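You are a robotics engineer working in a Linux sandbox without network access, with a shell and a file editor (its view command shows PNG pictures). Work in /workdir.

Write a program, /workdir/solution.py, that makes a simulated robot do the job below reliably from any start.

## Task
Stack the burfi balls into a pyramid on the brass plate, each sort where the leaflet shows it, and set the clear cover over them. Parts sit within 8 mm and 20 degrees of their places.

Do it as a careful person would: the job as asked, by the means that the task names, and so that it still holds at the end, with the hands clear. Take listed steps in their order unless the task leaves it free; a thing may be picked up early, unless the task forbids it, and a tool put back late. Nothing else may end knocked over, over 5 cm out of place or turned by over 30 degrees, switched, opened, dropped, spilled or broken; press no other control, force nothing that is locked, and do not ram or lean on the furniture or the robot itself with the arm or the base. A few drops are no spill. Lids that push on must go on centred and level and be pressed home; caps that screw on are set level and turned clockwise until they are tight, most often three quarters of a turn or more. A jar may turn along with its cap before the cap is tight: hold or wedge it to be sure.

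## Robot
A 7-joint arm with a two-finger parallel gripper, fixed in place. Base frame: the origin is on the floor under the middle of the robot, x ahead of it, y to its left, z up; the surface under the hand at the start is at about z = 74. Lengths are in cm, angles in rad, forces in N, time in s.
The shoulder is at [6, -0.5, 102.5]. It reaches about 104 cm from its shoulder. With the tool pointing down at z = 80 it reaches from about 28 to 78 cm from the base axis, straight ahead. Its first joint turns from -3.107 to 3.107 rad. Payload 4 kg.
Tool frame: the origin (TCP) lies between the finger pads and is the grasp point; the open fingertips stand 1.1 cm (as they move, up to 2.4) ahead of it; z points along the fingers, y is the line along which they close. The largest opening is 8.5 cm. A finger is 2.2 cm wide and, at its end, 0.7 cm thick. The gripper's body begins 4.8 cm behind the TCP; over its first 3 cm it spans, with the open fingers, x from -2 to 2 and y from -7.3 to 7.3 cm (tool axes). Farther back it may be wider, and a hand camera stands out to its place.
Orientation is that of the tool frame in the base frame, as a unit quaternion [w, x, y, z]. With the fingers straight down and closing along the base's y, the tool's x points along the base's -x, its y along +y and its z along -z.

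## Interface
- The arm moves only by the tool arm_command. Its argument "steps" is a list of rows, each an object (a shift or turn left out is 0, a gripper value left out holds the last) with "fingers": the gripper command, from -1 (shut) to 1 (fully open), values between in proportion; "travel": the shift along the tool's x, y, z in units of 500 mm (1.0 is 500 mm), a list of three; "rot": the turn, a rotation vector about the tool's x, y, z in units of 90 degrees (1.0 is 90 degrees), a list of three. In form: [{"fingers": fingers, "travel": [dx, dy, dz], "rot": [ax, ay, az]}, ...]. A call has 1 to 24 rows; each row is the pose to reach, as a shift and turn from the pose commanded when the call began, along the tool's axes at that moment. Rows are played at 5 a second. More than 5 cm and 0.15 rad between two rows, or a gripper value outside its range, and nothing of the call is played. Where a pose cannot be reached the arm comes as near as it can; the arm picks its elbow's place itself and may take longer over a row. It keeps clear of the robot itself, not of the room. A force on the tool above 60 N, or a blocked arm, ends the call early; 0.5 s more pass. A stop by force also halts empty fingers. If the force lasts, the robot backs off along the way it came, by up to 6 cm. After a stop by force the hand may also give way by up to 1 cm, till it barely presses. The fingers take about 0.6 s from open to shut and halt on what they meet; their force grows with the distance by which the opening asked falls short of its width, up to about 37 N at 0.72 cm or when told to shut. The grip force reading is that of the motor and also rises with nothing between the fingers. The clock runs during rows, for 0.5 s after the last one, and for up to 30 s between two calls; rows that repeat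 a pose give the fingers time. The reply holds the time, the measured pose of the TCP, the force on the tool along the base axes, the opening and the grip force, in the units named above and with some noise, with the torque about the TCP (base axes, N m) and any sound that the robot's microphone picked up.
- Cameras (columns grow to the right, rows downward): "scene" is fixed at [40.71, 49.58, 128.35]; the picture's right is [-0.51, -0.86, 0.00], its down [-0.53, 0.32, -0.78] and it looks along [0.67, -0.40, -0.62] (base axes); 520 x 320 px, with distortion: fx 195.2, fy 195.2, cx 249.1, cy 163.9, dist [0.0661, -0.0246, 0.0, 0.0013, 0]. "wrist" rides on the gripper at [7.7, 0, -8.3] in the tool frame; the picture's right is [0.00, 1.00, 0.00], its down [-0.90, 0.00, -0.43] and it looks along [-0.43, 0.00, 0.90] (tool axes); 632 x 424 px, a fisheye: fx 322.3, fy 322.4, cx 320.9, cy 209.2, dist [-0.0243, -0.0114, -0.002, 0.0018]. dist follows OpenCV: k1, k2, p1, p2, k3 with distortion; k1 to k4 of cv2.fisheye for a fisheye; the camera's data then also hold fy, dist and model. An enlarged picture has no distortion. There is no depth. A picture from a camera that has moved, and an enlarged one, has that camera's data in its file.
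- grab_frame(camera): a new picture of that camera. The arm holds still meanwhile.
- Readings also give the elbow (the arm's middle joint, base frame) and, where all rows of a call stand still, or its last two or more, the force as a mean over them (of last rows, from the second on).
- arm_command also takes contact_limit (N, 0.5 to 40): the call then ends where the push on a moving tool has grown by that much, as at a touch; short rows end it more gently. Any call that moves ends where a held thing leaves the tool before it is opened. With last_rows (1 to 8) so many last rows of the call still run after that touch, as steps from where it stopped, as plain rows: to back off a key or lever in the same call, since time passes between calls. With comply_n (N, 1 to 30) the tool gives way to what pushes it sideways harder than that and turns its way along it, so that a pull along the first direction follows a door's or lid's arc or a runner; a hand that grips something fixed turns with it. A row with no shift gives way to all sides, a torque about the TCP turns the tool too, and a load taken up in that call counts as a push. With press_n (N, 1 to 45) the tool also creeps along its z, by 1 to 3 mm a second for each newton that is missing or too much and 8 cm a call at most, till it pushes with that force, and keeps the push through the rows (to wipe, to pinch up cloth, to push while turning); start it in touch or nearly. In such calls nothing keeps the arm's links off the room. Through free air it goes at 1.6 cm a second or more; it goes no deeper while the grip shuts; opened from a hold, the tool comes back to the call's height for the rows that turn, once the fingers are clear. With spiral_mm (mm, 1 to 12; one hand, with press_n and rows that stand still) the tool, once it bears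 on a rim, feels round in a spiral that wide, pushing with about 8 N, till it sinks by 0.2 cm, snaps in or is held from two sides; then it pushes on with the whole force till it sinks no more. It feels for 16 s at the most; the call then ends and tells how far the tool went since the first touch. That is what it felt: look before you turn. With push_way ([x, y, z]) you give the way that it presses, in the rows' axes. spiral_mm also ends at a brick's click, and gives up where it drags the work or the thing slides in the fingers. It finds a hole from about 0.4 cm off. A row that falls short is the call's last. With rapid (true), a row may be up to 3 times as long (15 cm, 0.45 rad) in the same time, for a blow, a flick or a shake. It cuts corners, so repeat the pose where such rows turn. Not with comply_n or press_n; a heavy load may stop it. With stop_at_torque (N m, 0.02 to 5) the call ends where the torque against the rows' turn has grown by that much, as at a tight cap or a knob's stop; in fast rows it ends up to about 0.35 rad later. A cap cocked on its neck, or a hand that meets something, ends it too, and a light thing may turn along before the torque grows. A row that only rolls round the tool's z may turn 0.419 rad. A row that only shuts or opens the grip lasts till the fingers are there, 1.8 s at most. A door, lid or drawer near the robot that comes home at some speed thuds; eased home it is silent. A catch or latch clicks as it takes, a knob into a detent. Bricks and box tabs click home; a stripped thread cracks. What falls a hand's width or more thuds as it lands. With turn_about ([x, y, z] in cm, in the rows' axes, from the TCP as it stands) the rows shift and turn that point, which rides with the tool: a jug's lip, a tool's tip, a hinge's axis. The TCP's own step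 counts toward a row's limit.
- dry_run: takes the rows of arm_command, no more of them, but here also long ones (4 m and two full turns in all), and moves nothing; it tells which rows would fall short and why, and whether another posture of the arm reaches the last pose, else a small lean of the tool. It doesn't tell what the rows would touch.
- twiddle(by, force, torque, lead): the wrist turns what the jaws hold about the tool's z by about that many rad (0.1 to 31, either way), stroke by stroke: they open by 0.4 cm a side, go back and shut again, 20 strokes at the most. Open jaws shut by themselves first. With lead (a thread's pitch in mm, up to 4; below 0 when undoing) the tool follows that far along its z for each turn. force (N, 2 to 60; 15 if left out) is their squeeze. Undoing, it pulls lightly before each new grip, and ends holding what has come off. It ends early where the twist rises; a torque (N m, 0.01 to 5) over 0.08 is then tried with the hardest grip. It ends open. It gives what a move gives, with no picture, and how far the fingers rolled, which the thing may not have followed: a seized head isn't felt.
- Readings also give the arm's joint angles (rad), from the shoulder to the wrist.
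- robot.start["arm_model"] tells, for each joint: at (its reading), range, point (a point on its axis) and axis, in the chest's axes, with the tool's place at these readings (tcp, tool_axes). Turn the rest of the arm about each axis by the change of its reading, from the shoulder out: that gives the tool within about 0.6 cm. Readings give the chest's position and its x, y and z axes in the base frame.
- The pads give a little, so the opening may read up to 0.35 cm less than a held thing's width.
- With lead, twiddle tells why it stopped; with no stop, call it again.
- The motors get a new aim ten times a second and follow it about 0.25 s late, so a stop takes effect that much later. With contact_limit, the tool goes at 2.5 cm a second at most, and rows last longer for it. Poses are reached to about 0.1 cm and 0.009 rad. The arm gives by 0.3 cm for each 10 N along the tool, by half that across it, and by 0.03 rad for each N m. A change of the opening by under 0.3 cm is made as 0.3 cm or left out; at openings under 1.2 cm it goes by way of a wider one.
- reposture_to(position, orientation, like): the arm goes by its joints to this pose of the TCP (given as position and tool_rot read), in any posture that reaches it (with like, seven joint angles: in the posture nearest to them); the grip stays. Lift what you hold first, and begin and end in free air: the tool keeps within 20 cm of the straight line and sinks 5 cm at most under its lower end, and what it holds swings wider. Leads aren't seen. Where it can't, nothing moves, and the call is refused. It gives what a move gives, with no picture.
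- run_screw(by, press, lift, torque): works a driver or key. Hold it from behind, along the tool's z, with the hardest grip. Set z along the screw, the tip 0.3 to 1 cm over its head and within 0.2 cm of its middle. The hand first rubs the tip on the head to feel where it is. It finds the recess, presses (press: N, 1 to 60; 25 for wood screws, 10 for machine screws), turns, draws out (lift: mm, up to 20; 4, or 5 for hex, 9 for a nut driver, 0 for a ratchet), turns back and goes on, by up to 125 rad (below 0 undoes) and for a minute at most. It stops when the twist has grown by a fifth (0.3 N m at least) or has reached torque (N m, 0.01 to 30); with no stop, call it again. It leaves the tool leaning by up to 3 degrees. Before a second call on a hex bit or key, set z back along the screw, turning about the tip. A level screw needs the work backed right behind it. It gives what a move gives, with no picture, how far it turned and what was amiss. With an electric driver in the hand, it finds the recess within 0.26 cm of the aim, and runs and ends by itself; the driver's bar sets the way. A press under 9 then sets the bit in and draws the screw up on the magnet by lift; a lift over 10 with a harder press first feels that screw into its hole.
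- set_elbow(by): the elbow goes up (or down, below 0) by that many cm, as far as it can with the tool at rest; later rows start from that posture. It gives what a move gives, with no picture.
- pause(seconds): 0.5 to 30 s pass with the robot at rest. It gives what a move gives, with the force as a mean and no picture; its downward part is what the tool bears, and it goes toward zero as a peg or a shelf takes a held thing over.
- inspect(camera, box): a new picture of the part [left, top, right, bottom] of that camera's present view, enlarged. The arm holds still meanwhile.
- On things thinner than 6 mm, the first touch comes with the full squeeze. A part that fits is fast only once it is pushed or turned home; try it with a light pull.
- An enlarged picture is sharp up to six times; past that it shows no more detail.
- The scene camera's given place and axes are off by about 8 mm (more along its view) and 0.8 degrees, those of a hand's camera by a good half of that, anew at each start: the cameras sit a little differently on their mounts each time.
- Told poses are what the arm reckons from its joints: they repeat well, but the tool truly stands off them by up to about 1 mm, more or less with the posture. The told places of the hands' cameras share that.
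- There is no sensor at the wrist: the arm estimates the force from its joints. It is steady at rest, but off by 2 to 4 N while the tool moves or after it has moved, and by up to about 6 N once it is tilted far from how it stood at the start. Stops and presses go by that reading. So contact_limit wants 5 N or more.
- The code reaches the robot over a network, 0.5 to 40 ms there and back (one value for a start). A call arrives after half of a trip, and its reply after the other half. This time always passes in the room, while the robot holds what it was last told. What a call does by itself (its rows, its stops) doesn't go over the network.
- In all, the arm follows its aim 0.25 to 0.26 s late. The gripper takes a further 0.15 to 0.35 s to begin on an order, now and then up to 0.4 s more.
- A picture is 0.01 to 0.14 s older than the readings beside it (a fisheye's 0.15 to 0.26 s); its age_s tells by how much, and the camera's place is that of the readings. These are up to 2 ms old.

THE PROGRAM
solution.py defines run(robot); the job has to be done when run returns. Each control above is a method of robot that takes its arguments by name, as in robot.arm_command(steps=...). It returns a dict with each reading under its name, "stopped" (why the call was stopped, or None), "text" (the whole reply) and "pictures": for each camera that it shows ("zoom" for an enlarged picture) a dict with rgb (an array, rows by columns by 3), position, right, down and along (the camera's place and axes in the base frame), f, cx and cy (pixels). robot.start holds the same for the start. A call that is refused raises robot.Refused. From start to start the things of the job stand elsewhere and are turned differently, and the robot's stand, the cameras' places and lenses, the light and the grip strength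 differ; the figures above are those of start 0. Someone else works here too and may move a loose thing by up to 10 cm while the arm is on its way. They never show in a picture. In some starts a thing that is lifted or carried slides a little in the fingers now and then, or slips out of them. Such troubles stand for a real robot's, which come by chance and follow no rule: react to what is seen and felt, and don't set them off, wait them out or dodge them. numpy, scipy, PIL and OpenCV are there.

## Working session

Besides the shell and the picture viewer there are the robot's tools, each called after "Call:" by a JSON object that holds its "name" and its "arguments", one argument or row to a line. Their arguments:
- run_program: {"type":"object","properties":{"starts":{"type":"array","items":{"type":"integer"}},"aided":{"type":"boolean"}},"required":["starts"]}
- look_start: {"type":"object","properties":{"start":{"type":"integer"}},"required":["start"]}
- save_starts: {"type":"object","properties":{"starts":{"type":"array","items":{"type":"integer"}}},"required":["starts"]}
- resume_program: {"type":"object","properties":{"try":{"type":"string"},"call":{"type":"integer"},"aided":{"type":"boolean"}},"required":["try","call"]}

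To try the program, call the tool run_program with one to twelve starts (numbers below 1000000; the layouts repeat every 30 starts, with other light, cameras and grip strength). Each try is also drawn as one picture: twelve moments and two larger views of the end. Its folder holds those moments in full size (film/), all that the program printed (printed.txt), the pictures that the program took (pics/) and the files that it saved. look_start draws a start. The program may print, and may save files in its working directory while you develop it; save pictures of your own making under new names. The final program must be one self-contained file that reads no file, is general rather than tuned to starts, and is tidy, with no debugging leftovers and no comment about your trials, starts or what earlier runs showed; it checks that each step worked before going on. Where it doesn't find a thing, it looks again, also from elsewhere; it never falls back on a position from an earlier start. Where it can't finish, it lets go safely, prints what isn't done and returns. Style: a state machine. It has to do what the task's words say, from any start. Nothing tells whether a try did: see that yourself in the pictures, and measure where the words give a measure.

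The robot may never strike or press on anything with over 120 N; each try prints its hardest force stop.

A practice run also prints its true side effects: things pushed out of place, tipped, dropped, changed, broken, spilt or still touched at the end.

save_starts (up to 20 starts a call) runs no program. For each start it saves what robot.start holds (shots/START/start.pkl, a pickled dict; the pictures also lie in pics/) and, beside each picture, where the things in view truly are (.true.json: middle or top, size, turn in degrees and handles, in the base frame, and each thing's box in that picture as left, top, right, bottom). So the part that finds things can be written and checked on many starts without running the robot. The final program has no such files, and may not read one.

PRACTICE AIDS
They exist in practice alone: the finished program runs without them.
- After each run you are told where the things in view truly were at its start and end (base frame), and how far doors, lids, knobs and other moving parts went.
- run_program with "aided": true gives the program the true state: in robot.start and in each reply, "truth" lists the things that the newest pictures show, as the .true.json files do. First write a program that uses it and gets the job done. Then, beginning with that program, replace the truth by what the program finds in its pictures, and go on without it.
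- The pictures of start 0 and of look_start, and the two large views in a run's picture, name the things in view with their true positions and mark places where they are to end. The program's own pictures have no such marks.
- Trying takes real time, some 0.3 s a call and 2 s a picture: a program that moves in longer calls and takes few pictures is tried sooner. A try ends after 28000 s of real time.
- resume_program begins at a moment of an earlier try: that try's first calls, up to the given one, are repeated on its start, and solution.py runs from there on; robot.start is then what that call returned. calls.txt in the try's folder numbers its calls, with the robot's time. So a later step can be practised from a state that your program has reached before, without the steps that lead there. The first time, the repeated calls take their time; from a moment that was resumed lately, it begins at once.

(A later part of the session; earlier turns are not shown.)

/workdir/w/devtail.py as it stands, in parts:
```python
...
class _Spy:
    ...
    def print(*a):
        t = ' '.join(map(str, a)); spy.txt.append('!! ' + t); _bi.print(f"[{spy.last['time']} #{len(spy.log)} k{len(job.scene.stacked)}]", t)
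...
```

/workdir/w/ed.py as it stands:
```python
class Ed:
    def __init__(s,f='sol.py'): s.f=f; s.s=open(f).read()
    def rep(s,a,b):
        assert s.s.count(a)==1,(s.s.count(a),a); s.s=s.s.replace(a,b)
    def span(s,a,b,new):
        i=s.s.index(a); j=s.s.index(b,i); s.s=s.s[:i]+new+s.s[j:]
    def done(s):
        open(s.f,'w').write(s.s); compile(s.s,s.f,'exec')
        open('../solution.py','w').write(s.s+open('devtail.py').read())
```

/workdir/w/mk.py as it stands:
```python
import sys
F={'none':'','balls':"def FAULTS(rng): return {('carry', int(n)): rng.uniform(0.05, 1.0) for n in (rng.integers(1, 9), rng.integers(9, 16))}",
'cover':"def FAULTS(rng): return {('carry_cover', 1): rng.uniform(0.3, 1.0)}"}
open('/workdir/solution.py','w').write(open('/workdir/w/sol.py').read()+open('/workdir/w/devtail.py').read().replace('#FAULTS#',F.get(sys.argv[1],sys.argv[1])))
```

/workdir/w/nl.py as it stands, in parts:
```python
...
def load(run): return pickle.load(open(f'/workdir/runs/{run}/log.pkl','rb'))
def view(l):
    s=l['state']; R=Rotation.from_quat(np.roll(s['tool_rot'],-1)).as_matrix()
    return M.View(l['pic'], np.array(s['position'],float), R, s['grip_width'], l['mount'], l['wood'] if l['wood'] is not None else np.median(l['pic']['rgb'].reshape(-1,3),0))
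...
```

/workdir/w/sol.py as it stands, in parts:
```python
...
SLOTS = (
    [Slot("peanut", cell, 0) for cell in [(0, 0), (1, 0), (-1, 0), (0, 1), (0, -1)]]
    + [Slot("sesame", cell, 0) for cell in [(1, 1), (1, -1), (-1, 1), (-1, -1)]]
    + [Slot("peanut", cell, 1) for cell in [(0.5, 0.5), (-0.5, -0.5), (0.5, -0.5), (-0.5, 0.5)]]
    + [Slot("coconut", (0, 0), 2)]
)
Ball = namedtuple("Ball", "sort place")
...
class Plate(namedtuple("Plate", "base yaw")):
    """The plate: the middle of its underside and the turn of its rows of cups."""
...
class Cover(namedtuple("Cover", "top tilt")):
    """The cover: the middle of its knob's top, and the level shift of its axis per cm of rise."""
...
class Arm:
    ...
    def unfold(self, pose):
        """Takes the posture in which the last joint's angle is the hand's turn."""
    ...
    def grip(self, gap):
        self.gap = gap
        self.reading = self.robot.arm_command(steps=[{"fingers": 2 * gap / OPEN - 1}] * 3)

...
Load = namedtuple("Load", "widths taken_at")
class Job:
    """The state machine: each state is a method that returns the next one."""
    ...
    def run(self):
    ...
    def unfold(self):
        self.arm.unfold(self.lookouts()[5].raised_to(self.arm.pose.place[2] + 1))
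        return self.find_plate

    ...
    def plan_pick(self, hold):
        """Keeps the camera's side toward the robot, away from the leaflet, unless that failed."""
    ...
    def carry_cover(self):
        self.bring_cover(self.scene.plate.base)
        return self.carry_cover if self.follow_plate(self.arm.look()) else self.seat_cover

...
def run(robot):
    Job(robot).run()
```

```bash
cd /workdir/runs; sed -n 1,24p 016_start94/notes.txt | sed -E 's/Cover\(top=array\([^)]*\), tilt=array\([^)]*\)\)//' | cut -c1-220; echo; tail -14 016_start99/notes.txt | cut -c1-250; grep -c STOP 016*/notes.txt; cat 016_start94/printed.txt | head; ls 016_start94
```

```text
0.0 #0 unfold k0
4.2 #0 find_plate k0
5.9 #1 calibrate k0
21.4 #6 survey k0 mount [-0.22 -0.54  0.14  0.01 -0.    0.  ] wood [120. 105.  73.]
68.3 #26 review k0
97.3 #29 choose k0 loose 14 cover [('s', [51.0, -25.1, 76.0]), ('s', [57.4, -26.8, 76.0]), ('s', [50.1, -19.5, 75.9]), ('s', [61.5, -22.8, 75.9]), ('c', [55.9, -21.0, 76.1]), ('p', [64.9, 18.2, 76.1]), ('p', [58.9, 18.9,
97.3 #29 aim k0
107.2 #31 pick k0 peanut [58.93 18.94 76.  ] hold [0.  0.  1.7] turn 159 w 4.32 plate [59.02 -1.52] -10.1
113.1 #32 carry k0 peanut [58.93 18.94 76.  ] hold [-0.   -0.    1.67] turn 159 w 3.16 plate [59.02 -1.52] -10.1
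   STOP FAULT at [59.02, 1.44, 82.69] [59.02, 1.44, 82.69] [1.0, -1.4, -1.8] 4.44
!! carry: FAULT at [59.02, 1.44, 82.69]
116.5 #32 recover k0  Plate(base=array([59.02, -1.52, 74.  ]), yaw=np.float64(-0.1760752740387904))
123.0 #32 find_plate k0
125.0 #33 survey k0 mount [-0.22 -0.54  0.14  0.01 -0.    0.  ] wood [120. 105.  73.]
169.3 #53 review k0
196.2 #56 choose k0 loose 14 cover [('s', [57.5, -26.8, 75.9]), ('s', [51.1, -25.1, 76.0]), ('s', [50.1, -19.5, 76.0]), ('s', [61.5, -22.7, 76.0]), ('c', [55.9, -21.0, 76.1]), ('p', [64.9, 18.2, 75.9]), ('p', [65.1, 24.2
196.2 #56 aim k0
206.4 #58 pick k0 peanut [66.29  9.63 76.  ] hold [0.  0.  1.7] turn 165 w 4.35 plate [64.26  2.54] -11.2
212.7 #59 carry k0 peanut [66.29  9.63 76.  ] hold [0.02 0.   2.14] turn 165 w 3.25 plate [64.26  2.54] -11.2
216.4 #60 set_down k0 peanut [66.29  9.63 76.  ] hold [0.02 0.   2.14] turn 120 w 3.25 plate [64.26  2.57] -11.2
224.2 #61 check_stack k1 peanut [66.29  9.63 76.  ] hold [0.02 0.   2.14] turn 120 w 3.92 plate [64.28  2.58] -11.2
226.3 #62 choose k1 loose 13 cover 
226.3 #62 aim k1
232.4 #64 pick k1 peanut [64.88 18.24 76.  ] hold [0.  0.  1.7] turn 162 w 4.29 plate [64.29  2.59] -11.2

   STOP stopped in row 23: the force on the tool changed by as much as was asked; the commanded pose now lies on the row's line, as far along as the tool got [51.63, 12.43, 87.06] [1.2, 1.1, 4.3] 2.42
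749.5 #180 check_cover k14 None Plate(base=array([52.05, 12.57, 74.  ]), yaw=np.float64(0.07178011976347419))
!! INJECT crown check_cover 1
758.7 #183 aim_cover k14 Cover(top=array([51.95, 12.54, 86.32]), tilt=array([0.01, 0.01, 0.  ])) Plate(base=array([52.05, 12.56, 74.  ]), yaw=np.float64(0.07178011976347419))
768.5 #186 pick_cover k14 Cover(top=array([51.98, 12.5 , 86.4 ]), tilt=array([0., 0., 0.])) Plate(base=array([52.05, 12.56, 74.  ]), yaw=np.float64(0.07178011976347419))
774.5 #187 park_cover k14 Cover(top=array([51.98, 12.5 , 86.4 ]), tilt=array([0., 0., 0.])) Plate(base=array([52.05, 12.56, 74.  ]), yaw=np.float64(0.07178011976347419))
   STOP stopped in row 11: the held thing left the tool; the commanded pose is now the measured one [51.31, 7.98, 96.68] [1.6, 1.0, 2.7] 0.0
!! park_cover: stopped in row 11: the held thing left the tool; the commanded pose is now the measured one
776.9 #187 recover k14 Cover(top=array([51.98, 12.5 , 86.4 ]), tilt=array([0., 0., 0.])) Plate(base=array([52.05, 12.56, 74.  ]), yaw=np.float64(0.07178011976347419))
782.2 #187 find_plate k14
786.7 #188 survey k14 mount [-0.    0.07 -0.54  0.    0.    0.  ] wood [164. 146.  97.]
831.1 #208 check_cover k14 Cover(top=array([52.03, 12.73, 86.45]), tilt=array([-0.02, -0.02,  0.  ])) Plate(base=array([52.04, 12.6 , 74.  ]), yaw=np.float64(0.06673701726141117))
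851.9 #211 finish k14 Cover(top=array([52.03, 12.73, 86.45]), tilt=array([-0.02, -0.02,  0.  ])) Plate(base=array([52.05, 12.58, 74.  ]), yaw=np.float64(0.06673701726141117))
!! Done: the pyramid is covered.
016_start100/notes.txt:1
016_start101/notes.txt:2
016_start102/notes.txt:3
016_start103/notes.txt:2
016_start92/notes.txt:1
016_start94/notes.txt:3
016_start96/notes.txt:3
016_start97/notes.txt:1
016_start98/notes.txt:1
016_start99/notes.txt:4
[116.5 #32 k0] carry: FAULT at [59.02, 1.44, 82.69]
[252.0 #68 k2] INJECT wrong choose 4
[280.4 #74 k3] check_stack: the stack doesn't look as it should
[759.7 #180 k14] INJECT crown check_cover 1
[916.4 #218 k14] Done: the pyramid is covered.
calls.txt
film
film.png
log.pkl
notes.txt
pics
printed.txt
solution.py
```

View /workdir/runs/016_start94/film.png

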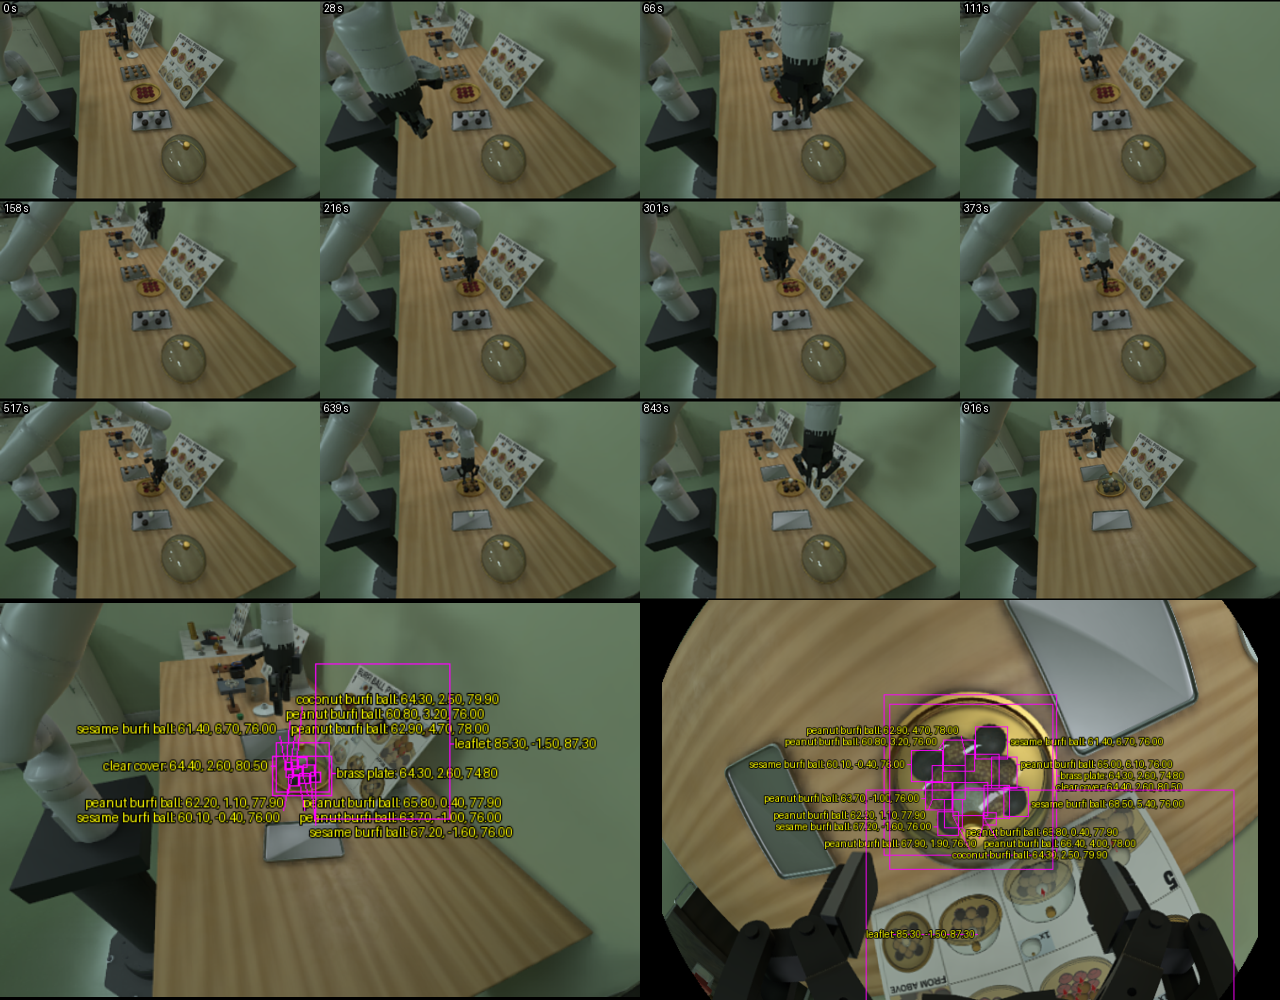

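```bash
cd /workdir/w; python - <<'E'
from nl import *
L=load('016_start94')
for l in L[28:36]:
    print(l['t'],l['tag'],l['state']['position'],[t['centre'] for t in l['truth'] if 'plate' in t['name']])
E
grep -n -E '^(5[0-9]|6[0-9]|7[0-5])\b' ../runs/016_start94/calls.txt | cut -c1-160
```

```text
None review [57.08, -1.85, 90.99] [[59.1, -1.5, 74.8]]
None aim [58.93, 18.94, 91.02] [[59.1, -1.5, 74.8]]
None aim [58.99, 18.86, 85.69] [[59.1, -1.5, 74.8]]
None pick [58.93, 18.95, 77.67] [[59.1, -1.5, 74.8]]
None find_plate [56.03, -2.0, 100.0] [[64.3, 2.6, 74.8]]
None survey [37.49, -38.82, 100.1] [[64.3, 2.6, 74.8]]
None survey [44.85, -31.34, 100.02] [[64.3, 2.6, 74.8]]
None survey [50.75, -22.49, 99.99] [[64.3, 2.6, 74.8]]
50:50 66.1 s arm_command
51:51 66.1 s grab_frame
52:52 68.3 s arm_command
53:53 68.3 s grab_frame
54:54 90.1 s arm_command
55:55 90.1 s grab_frame
56:56 93.7 s arm_command
57:57 93.7 s grab_frame
58:58 97.3 s arm_command
59:59 97.4 s grab_frame
60:60 104.0 s arm_command
61:61 104.0 s grab_frame
62:62 107.2 s arm_command
63:63 107.2 s grab_frame
64:64 108.8 s arm_command
65:65 111.3 s arm_command
66:66 111.3 s grab_frame
67:67 113.1 s arm_command
68:68 116.5 s arm_command
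69:69 118.0 s arm_command
70:70 120.5 s arm_command
71:71 123.0 s pause
72:72 125.0 s arm_command
73:73 125.0 s grab_frame
74:74 129.4 s arm_command
75:75 129.4 s grab_frame
```

```bash
cd /workdir/w; python mk.py "def FAULTS(rng): return {('carry_cover', 1): 'plate'}"; tail -5 ../solution.py | cut -c1-100
```

```text
        setattr(job, name, wrap(getattr(job, name), name))
    try: job.run()
    except Exception: print(_tb.format_exc())
    finally:
        _pk.dump(spy.log, open('log.pkl', 'wb')); open('notes.txt', 'w').write('\n'.join(spy.txt) + 
```

Call:
{"name": "run_program", "arguments": {
  "starts": [94,104,105,106,107,108,109,120,121,122],
  "aided": true
}}

```text
start 94: the program ran to its end; ended at 534 s after 322 calls; force stops 0; side effects: none; picture: runs/017_start94/film.png
truly, at the start (base frame, cm): brass plate middle [59.1, -1.5, 74.8], turned -100.0 degrees; peanut burfi ball middle [53.8, 31.0, 76.0], turned 91.0 degrees; peanut burfi ball middle [59.4, 30.9, 76.0], turned 44.0 degrees; peanut burfi ball middle [65.4, 30.4, 76.0], turned -77.0 degrees; peanut burfi ball middle [53.3, 24.9, 76.0], turned -10.0 degrees; peanut burfi ball middle [59.5, 24.8, 76.0], turned -131.0 degrees; sesame burfi ball middle [50.2, -19.5, 76.0], turned -100.0 degrees; sesame burfi ball middle [51.1, -25.1, 76.0], turned 75.0 degrees; sesame burfi ball middle [57.5, -26.8, 76.0], turned 11.0 degrees; sesame burfi ball middle [61.6, -22.8, 76.0], turned -53.0 degrees; peanut burfi ball middle [65.1, 24.2, 76.0], turned 83.0 degrees; peanut burfi ball middle [52.5, 19.2, 76.0], turned 106.0 degrees; peanut burfi ball middle [59.0, 18.9, 76.0], turned -71.0 degrees; peanut burfi ball middle [65.0, 18.3, 76.0], turned -12.0 degrees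; coconut burfi ball middle [55.9, -21.1, 76.0], turned -179.0 degrees; clear cover middle [59.6, -46.7, 80.1], turned -174.0 degrees
truly, at the end (base frame, cm): brass plate middle [59.1, -1.5, 74.8], turned -100.0 degrees; peanut burfi ball middle [57.6, 0.5, 77.9], turned 41.0 degrees; peanut burfi ball middle [56.9, -3.0, 77.9], turned -56.0 degrees; peanut burfi ball middle [60.6, -3.7, 77.9], turned -130.0 degrees; peanut burfi ball middle [61.2, -0.1, 78.0], turned -112.0 degrees; peanut burfi ball middle [59.7, 2.0, 76.0], turned 150.0 degrees; sesame burfi ball middle [63.3, 1.4, 76.0], turned 153.0 degrees; sesame burfi ball middle [56.2, 2.6, 76.0], turned 64.0 degrees; sesame burfi ball middle [54.9, -4.5, 76.0], turned -92.0 degrees; sesame burfi ball middle [62.0, -5.8, 76.0], turned -68.0 degrees; peanut burfi ball middle [58.5, -5.1, 76.0], turned 8.0 degrees; peanut burfi ball middle [55.5, -0.9, 76.0], turned 68.0 degrees; peanut burfi ball middle [62.6, -2.2, 76.0], turned -55.0 degrees; coconut burfi ball middle [59.0, -1.6, 79.9], turned 124.0 degrees; clear cover middle [59.1, -1.6, 80.5], turned -134.0 degrees; leaflet middle [85.3, -1.5, 87.3], turned -91.0 degrees
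[504.2 #117 k14] INJECT plate carry_cover 1
[534.0 #122 k14] Done: the pyramid is covered.

start 104: the program ran to its end; ended at 547 s after 324 calls; force stops 0; side effects: none; picture: runs/017_start104/film.png
truly, at the start (base frame, cm): brass plate middle [60.7, 3.6, 74.8], turned -88.0 degrees; peanut burfi ball middle [49.7, 35.2, 76.0], turned 112.0 degrees; peanut burfi ball middle [55.0, 37.1, 76.0], turned 64.0 degrees; peanut burfi ball middle [60.8, 38.7, 76.0], turned -56.0 degrees; peanut burfi ball middle [51.4, 29.3, 76.0], turned 11.0 degrees; peanut burfi ball middle [57.2, 31.4, 76.0], turned -111.0 degrees; sesame burfi ball middle [54.4, -13.6, 76.0], turned -79.0 degrees; sesame burfi ball middle [57.3, -18.5, 76.0], turned 96.0 degrees; sesame burfi ball middle [63.9, -17.8, 76.0], turned 32.0 degrees; sesame burfi ball middle [66.3, -12.6, 76.0], turned -32.0 degrees; peanut burfi ball middle [62.7, 32.7, 76.0], turned 104.0 degrees; peanut burfi ball middle [52.6, 23.7, 76.0], turned 126.0 degrees; peanut burfi ball middle [58.8, 25.7, 76.0], turned -51.0 degrees; peanut burfi ball middle [64.6, 27.1, 76.0], turned 8.0 degrees; coconut burfi ball middle [60.4, -13.0, 76.0], turned -158.0 degrees; clear cover middle [56.7, -39.2, 80.1], turned -158.0 degrees
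truly, at the end (base frame, cm): brass plate middle [60.7, 3.6, 74.8], turned -88.0 degrees; peanut burfi ball middle [58.9, 1.7, 77.9], turned 18.0 degrees; peanut burfi ball middle [62.6, 1.8, 77.9], turned 21.0 degrees; peanut burfi ball middle [58.9, 5.3, 77.9], turned -87.0 degrees; peanut burfi ball middle [60.6, 7.2, 76.0], turned -51.0 degrees; peanut burfi ball middle [60.8, 0.0, 76.0], turned -168.0 degrees; sesame burfi ball middle [64.5, 0.0, 76.0], turned -85.0 degrees; sesame burfi ball middle [57.2, -0.2, 76.0], turned 0.0 degrees; sesame burfi ball middle [57.0, 7.0, 76.0], turned 20.0 degrees; sesame burfi ball middle [64.2, 7.3, 76.0], turned -140.0 degrees; peanut burfi ball middle [62.4, 5.5, 78.0], turned 16.0 degrees; peanut burfi ball middle [64.3, 3.7, 76.0], turned -74.0 degrees; peanut burfi ball middle [57.1, 3.5, 76.0], turned -17.0 degrees; coconut burfi ball middle [60.7, 3.5, 79.9], turned 138.0 degrees; clear cover middle [60.7, 3.6, 80.5], turned -116.0 degrees; steel tray middle [60.4, -15.5, 74.6], turned -85.0 degrees
[517.0 #117 k14] INJECT plate carry_cover 1
[546.9 #122 k14] Done: the pyramid is covered.

start 105: the program ran to its end; ended at 544 s after 325 calls; force stops 0; side effects: none; picture: runs/017_start105/film.png
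truly, at the start (base frame, cm): brass plate middle [61.6, 7.8, 74.8], turned 171.0 degrees; peanut burfi ball middle [40.3, 38.8, 76.0], turned 94.0 degrees; peanut burfi ball middle [45.8, 39.0, 76.0], turned 46.0 degrees; peanut burfi ball middle [51.8, 38.7, 76.0], turned -74.0 degrees; peanut burfi ball middle [40.0, 32.7, 76.0], turned -7.0 degrees; peanut burfi ball middle [46.2, 32.9, 76.0], turned -129.0 degrees; sesame burfi ball middle [54.4, -9.9, 76.0], turned -84.0 degrees; sesame burfi ball middle [56.8, -15.0, 76.0], turned 91.0 degrees; sesame burfi ball middle [63.4, -14.9, 76.0], turned 26.0 degrees; sesame burfi ball middle [66.2, -9.9, 76.0], turned -37.0 degrees; peanut burfi ball middle [51.8, 32.5, 76.0], turned 86.0 degrees; peanut burfi ball middle [39.5, 26.9, 76.0], turned 108.0 degrees; peanut burfi ball middle [46.0, 27.0, 76.0], turned -69.0 degrees; peanut burfi ball middle [52.0, 26.5, 76.0], turned -10.0 degrees; coconut burfi ball middle [60.3, -9.8, 76.0], turned -163.0 degrees; clear cover middle [65.6, -33.0, 80.1], turned 179.0 degrees
truly, at the end (base frame, cm): brass plate middle [61.6, 7.8, 74.8], turned 171.0 degrees; peanut burfi ball middle [60.1, 9.8, 77.9], turned 43.0 degrees; peanut burfi ball middle [63.1, 5.7, 78.0], turned -12.0 degrees; peanut burfi ball middle [63.7, 9.3, 77.9], turned -83.0 degrees; peanut burfi ball middle [59.6, 6.3, 78.0], turned -16.0 degrees; peanut burfi ball middle [61.0, 4.2, 76.0], turned 163.0 degrees; sesame burfi ball middle [64.6, 3.6, 76.0], turned -110.0 degrees; sesame burfi ball middle [57.4, 4.8, 76.0], turned -22.0 degrees; sesame burfi ball middle [58.6, 11.9, 76.0], turned 3.0 degrees; sesame burfi ball middle [65.7, 10.7, 76.0], turned -156.0 degrees; peanut burfi ball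 middle [58.0, 8.4, 76.0], turned 50.0 degrees; peanut burfi ball middle [62.2, 11.3, 76.0], turned 32.0 degrees; peanut burfi ball middle [65.1, 7.2, 76.0], turned -109.0 degrees; coconut burfi ball middle [61.6, 7.8, 80.0], turned -145.0 degrees; clear cover middle [61.6, 7.8, 80.5], turned -145.0 degrees; leaflet middle [86.6, 9.5, 87.3], turned -86.0 degrees
[515.2 #117 k14] INJECT plate carry_cover 1
[543.6 #122 k14] Done: the pyramid is covered.

start 106: the program ran to its end; ended at 529 s after 324 calls; force stops 0; side effects: none; picture: runs/017_start106/film.png
truly, at the start (base frame, cm): brass plate middle [67.5, 6.9, 74.8], turned -90.0 degrees; peanut burfi ball middle [54.1, 37.7, 76.0], turned 107.0 degrees; peanut burfi ball middle [59.5, 39.2, 76.0], turned 60.0 degrees; peanut burfi ball middle [65.4, 40.3, 76.0], turned -61.0 degrees; peanut burfi ball middle [55.3, 31.7, 76.0], turned 6.0 degrees; peanut burfi ball middle [61.3, 33.3, 76.0], turned -115.0 degrees; sesame burfi ball middle [55.4, -9.4, 76.0], turned -93.0 degrees; sesame burfi ball middle [57.0, -14.8, 76.0], turned 82.0 degrees; sesame burfi ball middle [63.5, -15.7, 76.0], turned 18.0 degrees; sesame burfi ball middle [67.1, -11.2, 76.0], turned -46.0 degrees; peanut burfi ball middle [66.9, 34.2, 76.0], turned 99.0 degrees; peanut burfi ball middle [56.2, 25.9, 76.0], turned 122.0 degrees; peanut burfi ball middle [62.5, 27.5, 76.0], turned -55.0 degrees; peanut burfi ball middle [68.4, 28.5, 76.0], turned 4.0 degrees; coconut burfi ball middle [61.2, -10.2, 76.0], turned -172.0 degrees; clear cover middle [61.4, -36.6, 80.1], turned 81.0 degrees
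truly, at the end (base frame, cm): brass plate middle [67.5, 6.9, 74.8], turned -90.0 degrees; peanut burfi ball middle [65.8, 8.6, 78.0], turned 60.0 degrees; peanut burfi ball middle [65.7, 5.1, 77.9], turned -31.0 degrees; peanut burfi ball middle [69.3, 5.1, 77.9], turned -107.0 degrees; peanut burfi ball middle [69.3, 8.7, 77.9], turned -83.0 degrees; peanut burfi ball middle [67.6, 10.5, 76.0], turned -178.0 degrees; sesame burfi ball middle [71.2, 3.3, 76.0], turned -114.0 degrees; sesame burfi ball middle [63.9, 3.3, 76.0], turned -24.0 degrees; sesame burfi ball middle [63.9, 10.5, 76.0], turned 0.0 degrees; sesame burfi ball middle [71.1, 10.5, 76.0], turned -152.0 degrees; peanut burfi ball middle [67.5, 3.3, 76.0], turned 42.0 degrees; peanut burfi ball middle [63.9, 6.9, 76.0], turned 92.0 degrees; peanut burfi ball middle [71.1, 6.9, 76.0], turned -20.0 degrees; coconut burfi ball middle [67.6, 6.9, 79.9], turned 125.0 degrees; clear cover middle [67.5, 6.8, 80.5], turned 121.0 degrees; leaflet middle [91.2, 3.7, 87.3], turned -91.0 degrees
[500.1 #117 k14] INJECT plate carry_cover 1
[528.8 #122 k14] Done: the pyramid is covered.

start 107: the program ran to its end; ended at 534 s after 322 calls; force stops 0; side effects: none; picture: runs/017_start107/film.png
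truly, at the start (base frame, cm): brass plate middle [55.9, 3.0, 74.8], turned 179.0 degrees; peanut burfi ball middle [54.1, 34.2, 76.0], turned 79.0 degrees; peanut burfi ball middle [59.5, 32.9, 76.0], turned 31.0 degrees; peanut burfi ball middle [65.2, 31.1, 76.0], turned -89.0 degrees; peanut burfi ball middle [52.3, 28.3, 76.0], turned -22.0 degrees; peanut burfi ball middle [58.3, 26.9, 76.0], turned -143.0 degrees; sesame burfi ball middle [49.7, -13.7, 76.0], turned -99.0 degrees; sesame burfi ball middle [50.7, -19.3, 76.0], turned 75.0 degrees; sesame burfi ball middle [57.1, -21.0, 76.0], turned 11.0 degrees; sesame burfi ball middle [61.1, -17.0, 76.0], turned -53.0 degrees; peanut burfi ball middle [63.6, 25.0, 76.0], turned 71.0 degrees; peanut burfi ball middle [50.3, 22.9, 76.0], turned 93.0 degrees; peanut burfi ball middle [56.6, 21.2, 76.0], turned -83.0 degrees; peanut burfi ball middle [62.2, 19.3, 76.0], turned -25.0 degrees; coconut burfi ball middle [55.5, -15.3, 76.0], turned -179.0 degrees; clear cover middle [61.0, -39.9, 80.1], turned -56.0 degrees
truly, at the end (base frame, cm): brass plate middle [55.9, 3.0, 74.8], turned 179.0 degrees; peanut burfi ball middle [54.2, 4.8, 78.0], turned 31.0 degrees; peanut burfi ball middle [57.7, 1.1, 77.9], turned -14.0 degrees; peanut burfi ball middle [54.1, 1.1, 77.9], turned -180.0 degrees; peanut burfi ball middle [57.7, 4.7, 77.9], turned -109.0 degrees; peanut burfi ball middle [55.8, -0.6, 76.0], turned 152.0 degrees; sesame burfi ball middle [59.6, 6.5, 76.0], turned 158.0 degrees; sesame burfi ball middle [52.3, 6.6, 76.0], turned 65.0 degrees; sesame burfi ball middle [52.2, -0.6, 76.0], turned -92.0 degrees; sesame burfi ball middle [59.4, -0.7, 76.0], turned -65.0 degrees; peanut burfi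 ball middle [56.0, 6.6, 76.0], turned 9.0 degrees; peanut burfi ball middle [52.3, 3.0, 76.0], turned 66.0 degrees; peanut burfi ball middle [59.5, 2.9, 76.0], turned -108.0 degrees; coconut burfi ball middle [55.8, 2.9, 79.9], turned 124.0 degrees; clear cover middle [55.9, 3.0, 80.5], turned -17.0 degrees; steel tray middle [58.0, 26.9, 74.6], turned -107.0 degrees
[503.8 #117 k14] INJECT plate carry_cover 1
[534.1 #122 k14] Done: the pyramid is covered.

start 108: the program ran to its end; ended at 526 s after 322 calls; force stops 0; side effects: none; picture: runs/017_start108/film.png
truly, at the start (base frame, cm): brass plate middle [65.5, 4.8, 74.8], turned -88.0 degrees; peanut burfi ball middle [52.4, 33.5, 76.0], turned 113.0 degrees; peanut burfi ball middle [57.6, 35.4, 76.0], turned 66.0 degrees; peanut burfi ball middle [63.3, 37.2, 76.0], turned -55.0 degrees; peanut burfi ball middle [54.1, 27.6, 76.0], turned 12.0 degrees; peanut burfi ball middle [59.9, 29.8, 76.0], turned -109.0 degrees; sesame burfi ball middle [63.7, -17.2, 76.0], turned -97.0 degrees; sesame burfi ball middle [64.9, -22.7, 76.0], turned 78.0 degrees; sesame burfi ball middle [71.4, -24.1, 76.0], turned 13.0 degrees; sesame burfi ball middle [75.2, -19.9, 76.0], turned -50.0 degrees; peanut burfi ball middle [65.4, 31.3, 76.0], turned 105.0 degrees; peanut burfi ball middle [55.5, 21.9, 76.0], turned 128.0 degrees; peanut burfi ball middle [61.7, 24.1, 76.0], turned -49.0 degrees; peanut burfi ball middle [67.4, 25.7, 76.0], turned 9.0 degrees; coconut burfi ball middle [69.5, -18.4, 76.0], turned -176.0 degrees; clear cover middle [70.6, -44.9, 80.1], turned -131.0 degrees
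truly, at the end (base frame, cm): brass plate middle [65.5, 4.8, 74.8], turned -88.0 degrees; peanut burfi ball middle [63.8, 2.9, 78.0], turned 22.0 degrees; peanut burfi ball middle [67.4, 3.1, 77.9], turned 23.0 degrees; peanut burfi ball middle [63.6, 6.6, 78.0], turned -95.0 degrees; peanut burfi ball middle [65.4, 8.4, 76.0], turned -48.0 degrees; peanut burfi ball middle [65.7, 1.2, 76.0], turned -164.0 degrees; sesame burfi ball middle [69.0, 8.6, 76.0], turned 158.0 degrees; sesame burfi ball middle [61.8, 8.3, 76.0], turned 70.0 degrees; sesame burfi ball middle [62.1, 1.0, 76.0], turned -88.0 degrees; sesame burfi ball middle [69.3, 1.3, 76.0], turned -61.0 degrees; peanut burfi ball middle [67.2, 6.7, 78.0], turned 20.0 degrees; peanut burfi ball middle [69.1, 4.9, 76.0], turned 104.0 degrees; peanut burfi ball middle [65.5, 4.8, 76.0], turned -103.0 degrees; peanut burfi ball middle [61.9, 4.7, 76.0], turned -9.0 degrees; coconut burfi ball middle [65.5, 4.8, 79.9], turned 127.0 degrees; clear cover middle [65.6, 4.8, 80.5], turned -92.0 degrees
[495.1 #117 k14] INJECT plate carry_cover 1
[525.9 #122 k14] Done: the pyramid is covered.

start 109: the program ran to its end; ended at 541 s after 325 calls; force stops 0; side effects: none; picture: runs/017_start109/film.png
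truly, at the start (base frame, cm): brass plate middle [67.2, 8.7, 74.8], turned -99.0 degrees; peanut burfi ball middle [57.2, 38.3, 76.0], turned 93.0 degrees; peanut burfi ball middle [62.8, 38.4, 76.0], turned 45.0 degrees; peanut burfi ball middle [68.8, 38.0, 76.0], turned -75.0 degrees; peanut burfi ball middle [56.8, 32.2, 76.0], turned -8.0 degrees; peanut burfi ball middle [63.0, 32.3, 76.0], turned -130.0 degrees; sesame burfi ball middle [66.6, -9.9, 76.0], turned -83.0 degrees; sesame burfi ball middle [69.1, -15.0, 76.0], turned 91.0 degrees; sesame burfi ball middle [75.8, -14.8, 76.0], turned 27.0 degrees; sesame burfi ball middle [78.5, -9.8, 76.0], turned -36.0 degrees; peanut burfi ball middle [68.7, 31.7, 76.0], turned 85.0 degrees; peanut burfi ball middle [56.2, 26.4, 76.0], turned 107.0 degrees; peanut burfi ball middle [62.7, 26.4, 76.0], turned -70.0 degrees; peanut burfi ball middle [68.7, 25.8, 76.0], turned -11.0 degrees; coconut burfi ball middle [72.6, -9.7, 76.0], turned -162.0 degrees; clear cover middle [65.6, -36.5, 80.1], turned -24.0 degrees
truly, at the end (base frame, cm): brass plate middle [67.2, 8.8, 74.8], turned -99.0 degrees; peanut burfi ball middle [65.7, 10.8, 77.9], turned 41.0 degrees; peanut burfi ball middle [68.6, 6.7, 78.0], turned -7.0 degrees; peanut burfi ball middle [65.1, 7.3, 77.9], turned -100.0 degrees; peanut burfi ball middle [69.2, 10.2, 78.0], turned -20.0 degrees; peanut burfi ball middle [66.6, 5.2, 76.0], turned 159.0 degrees; sesame burfi ball middle [71.3, 11.7, 76.0], turned 156.0 degrees; sesame burfi ball middle [64.2, 12.9, 76.0], turned 65.0 degrees; sesame burfi ball middle [63.1, 5.7, 76.0], turned -92.0 degrees; sesame burfi ball middle [70.2, 4.7, 76.0], turned -66.0 degrees; peanut burfi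 ball middle [67.8, 12.3, 76.0], turned 12.0 degrees; peanut burfi ball middle [63.6, 9.3, 76.0], turned 73.0 degrees; peanut burfi ball middle [70.7, 8.2, 76.0], turned -107.0 degrees; coconut burfi ball middle [67.2, 8.8, 79.9], turned -144.0 degrees; clear cover middle [67.3, 8.7, 80.5], turned 16.0 degrees; steel tray middle [62.8, 32.2, 74.6], turned -93.0 degrees
[510.5 #117 k14] INJECT plate carry_cover 1
[540.6 #122 k14] Done: the pyramid is covered.

start 120: the program ran to its end; ended at 545 s after 322 calls; force stops 0; side effects: none; picture: runs/017_start120/film.png
truly, at the start (base frame, cm): brass plate middle [57.1, 5.5, 74.8], turned -90.0 degrees; peanut burfi ball middle [56.6, 35.8, 76.0], turned 102.0 degrees; peanut burfi ball middle [62.1, 36.7, 76.0], turned 54.0 degrees; peanut burfi ball middle [68.1, 37.2, 76.0], turned -66.0 degrees; peanut burfi ball middle [57.2, 29.7, 76.0], turned 1.0 degrees; peanut burfi ball middle [63.3, 30.7, 76.0], turned -121.0 degrees; sesame burfi ball middle [53.8, -12.1, 76.0], turned -92.0 degrees; sesame burfi ball middle [55.6, -17.5, 76.0], turned 83.0 degrees; sesame burfi ball middle [62.1, -18.3, 76.0], turned 19.0 degrees; sesame burfi ball middle [65.6, -13.8, 76.0], turned -45.0 degrees; peanut burfi ball middle [69.0, 31.0, 76.0], turned 94.0 degrees; peanut burfi ball middle [57.5, 23.9, 76.0], turned 116.0 degrees; peanut burfi ball middle [63.9, 24.8, 76.0], turned -61.0 degrees; peanut burfi ball middle [69.9, 25.2, 76.0], turned -2.0 degrees; coconut burfi ball middle [59.7, -12.9, 76.0], turned -171.0 degrees; clear cover middle [52.4, -41.9, 80.1], turned -159.0 degrees
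truly, at the end (base frame, cm): brass plate middle [57.1, 5.5, 74.8], turned -90.0 degrees; peanut burfi ball middle [55.3, 3.7, 77.9], turned 16.0 degrees; peanut burfi ball middle [59.0, 3.6, 77.9], turned 9.0 degrees; peanut burfi ball middle [55.4, 7.3, 78.0], turned -121.0 degrees; peanut burfi ball middle [57.2, 9.1, 76.0], turned -64.0 degrees; peanut burfi ball middle [57.1, 1.9, 76.0], turned 178.0 degrees; sesame burfi ball middle [60.8, 9.0, 76.0], turned 161.0 degrees; sesame burfi ball middle [53.6, 9.1, 76.0], turned 70.0 degrees; sesame burfi ball middle [53.5, 1.9, 76.0], turned -86.0 degrees; sesame burfi ball middle [60.7, 1.8, 76.0], turned -63.0 degrees; peanut burfi ball middle [58.9, 7.3, 78.0], turned 4.0 degrees; peanut burfi ball middle [60.7, 5.4, 76.0], turned -85.0 degrees; peanut burfi ball middle [53.5, 5.5, 76.0], turned -29.0 degrees; coconut burfi ball middle [57.1, 5.4, 79.9], turned 128.0 degrees; clear cover middle [57.0, 5.4, 80.5], turned -110.0 degrees; steel tray middle [59.2, -15.3, 74.6], turned -98.0 degrees
[514.6 #117 k14] INJECT plate carry_cover 1
[544.5 #122 k14] Done: the pyramid is covered.

start 121: the program ran to its end; ended at 534 s after 322 calls; force stops 0; side effects: none; picture: runs/017_start121/film.png
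truly, at the start (base frame, cm): brass plate middle [59.8, -1.5, 74.8], turned -95.0 degrees; peanut burfi ball middle [55.0, 32.7, 76.0], turned 64.0 degrees; peanut burfi ball middle [59.9, 30.1, 76.0], turned 17.0 degrees; peanut burfi ball middle [65.0, 26.9, 76.0], turned -104.0 degrees; peanut burfi ball middle [51.7, 27.5, 76.0], turned -37.0 degrees; peanut burfi ball middle [57.2, 24.6, 76.0], turned -158.0 degrees; sesame burfi ball middle [55.5, -19.9, 76.0], turned -96.0 degrees; sesame burfi ball middle [56.8, -25.4, 76.0], turned 79.0 degrees; sesame burfi ball middle [63.3, -26.7, 76.0], turned 14.0 degrees; sesame burfi ball middle [67.1, -22.5, 76.0], turned -49.0 degrees; peanut burfi ball middle [61.9, 21.4, 76.0], turned 56.0 degrees; peanut burfi ball middle [48.4, 22.7, 76.0], turned 79.0 degrees; peanut burfi ball middle [54.1, 19.6, 76.0], turned -98.0 degrees; peanut burfi ball middle [59.1, 16.3, 76.0], turned -39.0 degrees; coconut burfi ball middle [61.4, -21.1, 76.0], turned -175.0 degrees; clear cover middle [54.7, -49.7, 80.1], turned -143.0 degrees
truly, at the end (base frame, cm): brass plate middle [59.8, -1.5, 74.8], turned -95.0 degrees; peanut burfi ball middle [58.1, 0.4, 78.0], turned 17.0 degrees; peanut burfi ball middle [61.4, -3.5, 77.9], turned -35.0 degrees; peanut burfi ball middle [61.7, 0.1, 78.0], turned 159.0 degrees; peanut burfi ball middle [57.8, -3.2, 77.9], turned -133.0 degrees; peanut burfi ball middle [60.1, 2.1, 76.0], turned 134.0 degrees; sesame burfi ball middle [63.7, 1.8, 76.0], turned 163.0 degrees; sesame burfi ball middle [56.5, 2.4, 76.0], turned 72.0 degrees; sesame burfi ball middle [55.9, -4.8, 76.0], turned -89.0 degrees; sesame burfi ball middle [63.1, -5.4, 76.0], turned -65.0 degrees; peanut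 burfi ball middle [56.2, -1.2, 76.0], turned 24.0 degrees; peanut burfi ball middle [59.5, -5.2, 76.0], turned 8.0 degrees; peanut burfi ball middle [63.4, -1.8, 76.0], turned -132.0 degrees; coconut burfi ball middle [59.8, -1.5, 79.9], turned 130.0 degrees; clear cover middle [60.0, -1.4, 80.5], turned -99.0 degrees; steel tray middle [56.9, 24.7, 74.6], turned -121.0 degrees
[503.6 #117 k14] INJECT plate carry_cover 1
[533.9 #122 k14] Done: the pyramid is covered.

start 122: the program ran to its end; ended at 546 s after 325 calls; force stops 0; side effects: none; picture: runs/017_start122/film.png
truly, at the start (base frame, cm): brass plate middle [57.9, -7.6, 74.8], turned -88.0 degrees; peanut burfi ball middle [57.7, 26.3, 76.0], turned 92.0 degrees; peanut burfi ball middle [63.3, 26.3, 76.0], turned 45.0 degrees; peanut burfi ball middle [69.2, 25.8, 76.0], turned -76.0 degrees; peanut burfi ball middle [57.3, 20.2, 76.0], turned -9.0 degrees; peanut burfi ball middle [63.5, 20.1, 76.0], turned -130.0 degrees; sesame burfi ball middle [56.8, -23.8, 76.0], turned -86.0 degrees; sesame burfi ball middle [59.0, -29.0, 76.0], turned 88.0 degrees; sesame burfi ball middle [65.6, -29.2, 76.0], turned 24.0 degrees; sesame burfi ball middle [68.6, -24.3, 76.0], turned -39.0 degrees; peanut burfi ball middle [69.1, 19.6, 76.0], turned 84.0 degrees; peanut burfi ball middle [56.6, 14.4, 76.0], turned 107.0 degrees; peanut burfi ball middle [63.1, 14.3, 76.0], turned -70.0 degrees; peanut burfi ball middle [69.0, 13.7, 76.0], turned -11.0 degrees; coconut burfi ball middle [62.7, -24.0, 76.0], turned -165.0 degrees; clear cover middle [60.4, -50.1, 80.1], turned 87.0 degrees
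truly, at the end (base frame, cm): brass plate middle [57.9, -7.6, 74.8], turned -88.0 degrees; peanut burfi ball middle [56.1, -9.4, 77.9], turned 3.0 degrees; peanut burfi ball middle [56.0, -5.8, 78.0], turned -119.0 degrees; peanut burfi ball middle [57.7, -4.0, 76.0], turned -75.0 degrees; peanut burfi ball middle [58.0, -11.2, 76.0], turned 155.0 degrees; sesame burfi ball middle [61.3, -3.9, 76.0], turned -178.0 degrees; sesame burfi ball middle [54.2, -4.1, 76.0], turned 90.0 degrees; sesame burfi ball middle [54.4, -11.3, 76.0], turned -67.0 degrees; peanut burfi ball middle [59.6, -5.7, 77.9], turned -2.0 degrees; peanut burfi ball middle [61.5, -7.4, 76.0], turned -96.0 degrees; peanut burfi ball middle [54.3, -7.7, 76.0], turned -35.0 degrees; coconut burfi ball middle [57.9, -7.6, 79.9], turned 147.0 degrees; clear cover middle [57.8, -7.6, 80.5], turned 121.0 degrees; steel tray middle [62.4, -26.4, 74.6], turned -93.0 degrees; steel tray middle [63.2, 20.1, 74.6], turned -93.0 degrees; leaflet middle [86.7, -6.5, 87.3], turned -89.0 degrees
[515.6 #118 k14] INJECT plate carry_cover 1
[546.1 #123 k14] Done: the pyramid is covered.
```

```bash
cd /workdir/w; python - <<'E'
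from ed import Ed
e=Ed()
e.rep('''        self.robot.pause(seconds=2)
''','')
e.done()
E
cat > mock.py <<'E'
from nl import *
import pickle, sys, time, traceback, glob
start=pickle.load(open(sorted(glob.glob('../shots/*/start.pkl'))[0],'rb'))
L=load('017_start104')
class Fake:
    class Refused(Exception): pass
    def __init__(s,mode,after):
        s.start=start; s.p=np.array(start['position'],float); s.R=Rotation.from_quat(np.roll(start['tool_rot'],-1)); s.w=8.5; s.n=0; s.mode=mode; s.after=after; s.rng=np.random.default_rng(after); s.job=None
    def rd(s): return dict(position=s.p.tolist(),tool_rot=np.roll(s.R.as_quat(),1).tolist(),grip_width=s.w,stopped=None)
    def reposture_to(s,position,orientation,like): s.p=np.array(position); s.R=Rotation.from_quat(np.roll(orientation,-1)); return s.rd()
    def arm_command(s,steps,**k):
        x=steps[-1]; s.p=s.p+s.R.apply(50*np.array(x.get('travel',[0,0,0]))); s.R=s.R*Rotation.from_rotvec(np.array(x.get('rot',[0,0,0]))*np.pi/2)
        s.w=(x['fingers']+1)/2*8.5
        if 2.5<s.w<2.7: s.w=3.15
        if s.w<.1: s.w=2.3
        return s.rd()
    def grab_frame(s,camera):
        pic=dict(L[min(s.n,len(L)-1)]['pic'])
        if s.n>=s.after:
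            if s.mode=='black': pic['rgb']=np.zeros_like(pic['rgb'])
            elif s.mode=='flat': pic['rgb']=np.zeros_like(pic['rgb'])+np.uint8([140,120,80])
            else: pic=L[s.rng.integers(len(L))]['pic']
        s.n+=1
        return dict(pictures=dict(wrist=pic))
import warnings
def state_test(mode):
    for name in 'find_plate calibrate survey review aim pick carry set_down check_stack aim_cover pick_cover carry_cover seat_cover park_cover check_cover recover give_up'.split():
        r=Fake(mode,0); j=M.Job(r); j.unfold(); j.arm.table_colour=np.array([140,120,80.]); j.calibrated=True
        j.scene.plate=M.Plate(np.array([60,3,74.]),0.); j.scene.cover=M.Cover(np.array([56,-39,86.]),M.NO_TILT); j.scene.stacked=set(M.SLOTS[:10]); j.slot=M.SLOTS[10]
        j.ball=M.Ball('peanut',np.array([55,30,76.])); j.scene.loose=[j.ball]; j.hold=np.array([0,0,1.7]); j.grasp=j.plan_pick(j.hold).pose; j.slant=0.; j.cover_spot=np.array([56,-39,74.])
        cov=name in('carry_cover','seat_cover','park_cover','give_up')
        j.load=M.Load(M.KNOB_WIDTH if cov else M.BALL_WIDTH,j.grasp); j.arm.grip(0 if cov else 2.6)
        try: out=getattr(j,name)().__name__
        except M.Setback as e: out='setback: %s'%e
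        except Exception: out='CRASH '+traceback.format_exc()
        print(mode,name,'->',out,flush=True)
state_test(sys.argv[1])
if sys.argv[1]=='flat':
    t=time.time(); M.run(Fake('flat',0)); print(time.time()-t)
E
(timeout 550 python mock.py flat > o0.txt 2>&1 & (timeout 250 python mock.py black; timeout 280 python mock.py random) > o1.txt 2>&1; wait); cat o0.txt o1.txt | cut -c1-160
```

```text
flat find_plate -> setback: no plate in sight
flat calibrate -> setback: the views of the plate don't agree
flat survey -> check_cover
flat review -> setback: the plate isn't where it was
flat aim -> setback: the peanut ball isn't where it was
flat pick -> setback: the ball isn't between the fingers
flat carry -> setback: the plate isn't where it was
flat set_down -> setback: the plate isn't where it was
flat check_stack -> setback: the plate isn't where it was
flat aim_cover -> setback: the cover isn't where it was
flat pick_cover -> setback: the knob isn't between the fingers
flat carry_cover -> setback: the plate isn't where it was
flat seat_cover -> check_cover
flat park_cover -> survey
flat check_cover -> setback: the plate isn't where it was
flat recover -> find_plate
flat give_up -> finish
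find_plate: no plate in sight
find_plate: no plate in sight
find_plate: no plate in sight
find_plate: no plate in sight
find_plate: no plate in sight
find_plate: no plate in sight
find_plate: no plate in sight
find_plate: no plate in sight
Not done: balls still to be stacked: peanut, peanut, peanut, peanut, peanut, sesame, sesame, sesame, sesame, peanut, peanut, peanut, peanut, coconut
Not done: the cover isn't set.
100.20769548416138
black find_plate -> setback: no plate in sight
black calibrate -> setback: the views of the plate don't agree
black survey -> check_cover
black review -> setback: the plate isn't where it was
black aim -> setback: the peanut ball isn't where it was
black pick -> setback: the ball isn't between the fingers
black carry -> setback: the plate isn't where it was
black set_down -> setback: the plate isn't where it was
black check_stack -> setback: the plate isn't where it was
black aim_cover -> setback: the cover isn't where it was
black pick_cover -> setback: the knob isn't between the fingers
black carry_cover -> setback: the plate isn't where it was
black seat_cover -> check_cover
black park_cover -> survey
black check_cover -> setback: the plate isn't where it was
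black recover -> find_plate
black give_up -> finish
random find_plate -> setback: no plate in sight
random calibrate -> setback: the views of the plate don't agree
random survey -> check_cover
random review -> setback: the plate isn't where it was
random aim -> setback: the peanut ball isn't where it was
random pick -> setback: the ball isn't between the fingers
random carry -> set_down
random set_down -> setback: the plate isn't where it was
random check_stack -> setback: the plate isn't where it was
random aim_cover -> setback: the cover isn't where it was
random pick_cover -> setback: the knob isn't between the fingers
random carry_cover -> setback: the plate isn't where it was
random seat_cover -> check_cover
random park_cover -> survey
random check_cover -> setback: the plate isn't where it was
random recover -> find_plate
random give_up -> finish
```

```bash
cd /workdir; cp w/sol.py solution.py; grep -n -i -E 'truth|pickle|open\(|debug|trial|start [0-9]' solution.py; python - <<'E'
import ast,re
s=open('/workdir/solution.py').read(); t=ast.parse(s)
names=[n.name for n in ast.walk(t) if isinstance(n,(ast.FunctionDef,ast.ClassDef))]+[x.id for n in t.body if isinstance(n,ast.Assign) for x in ast.walk(n.targets[0]) if isinstance(x,ast.Name)]+[a.asname or a.name for n in t.body if isinstance(n,(ast.Import,ast.ImportFrom)) for a in n.names]
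print('unused:',[n for n in names if len(re.findall(r'\b'+n+r'\b',s))<2])
E
wc -l solution.py; md5sum solution.py
```

```text
unused: []
1223 solution.py
cfc5c4455713dee375e8bafd3a0d35a2  solution.py
```

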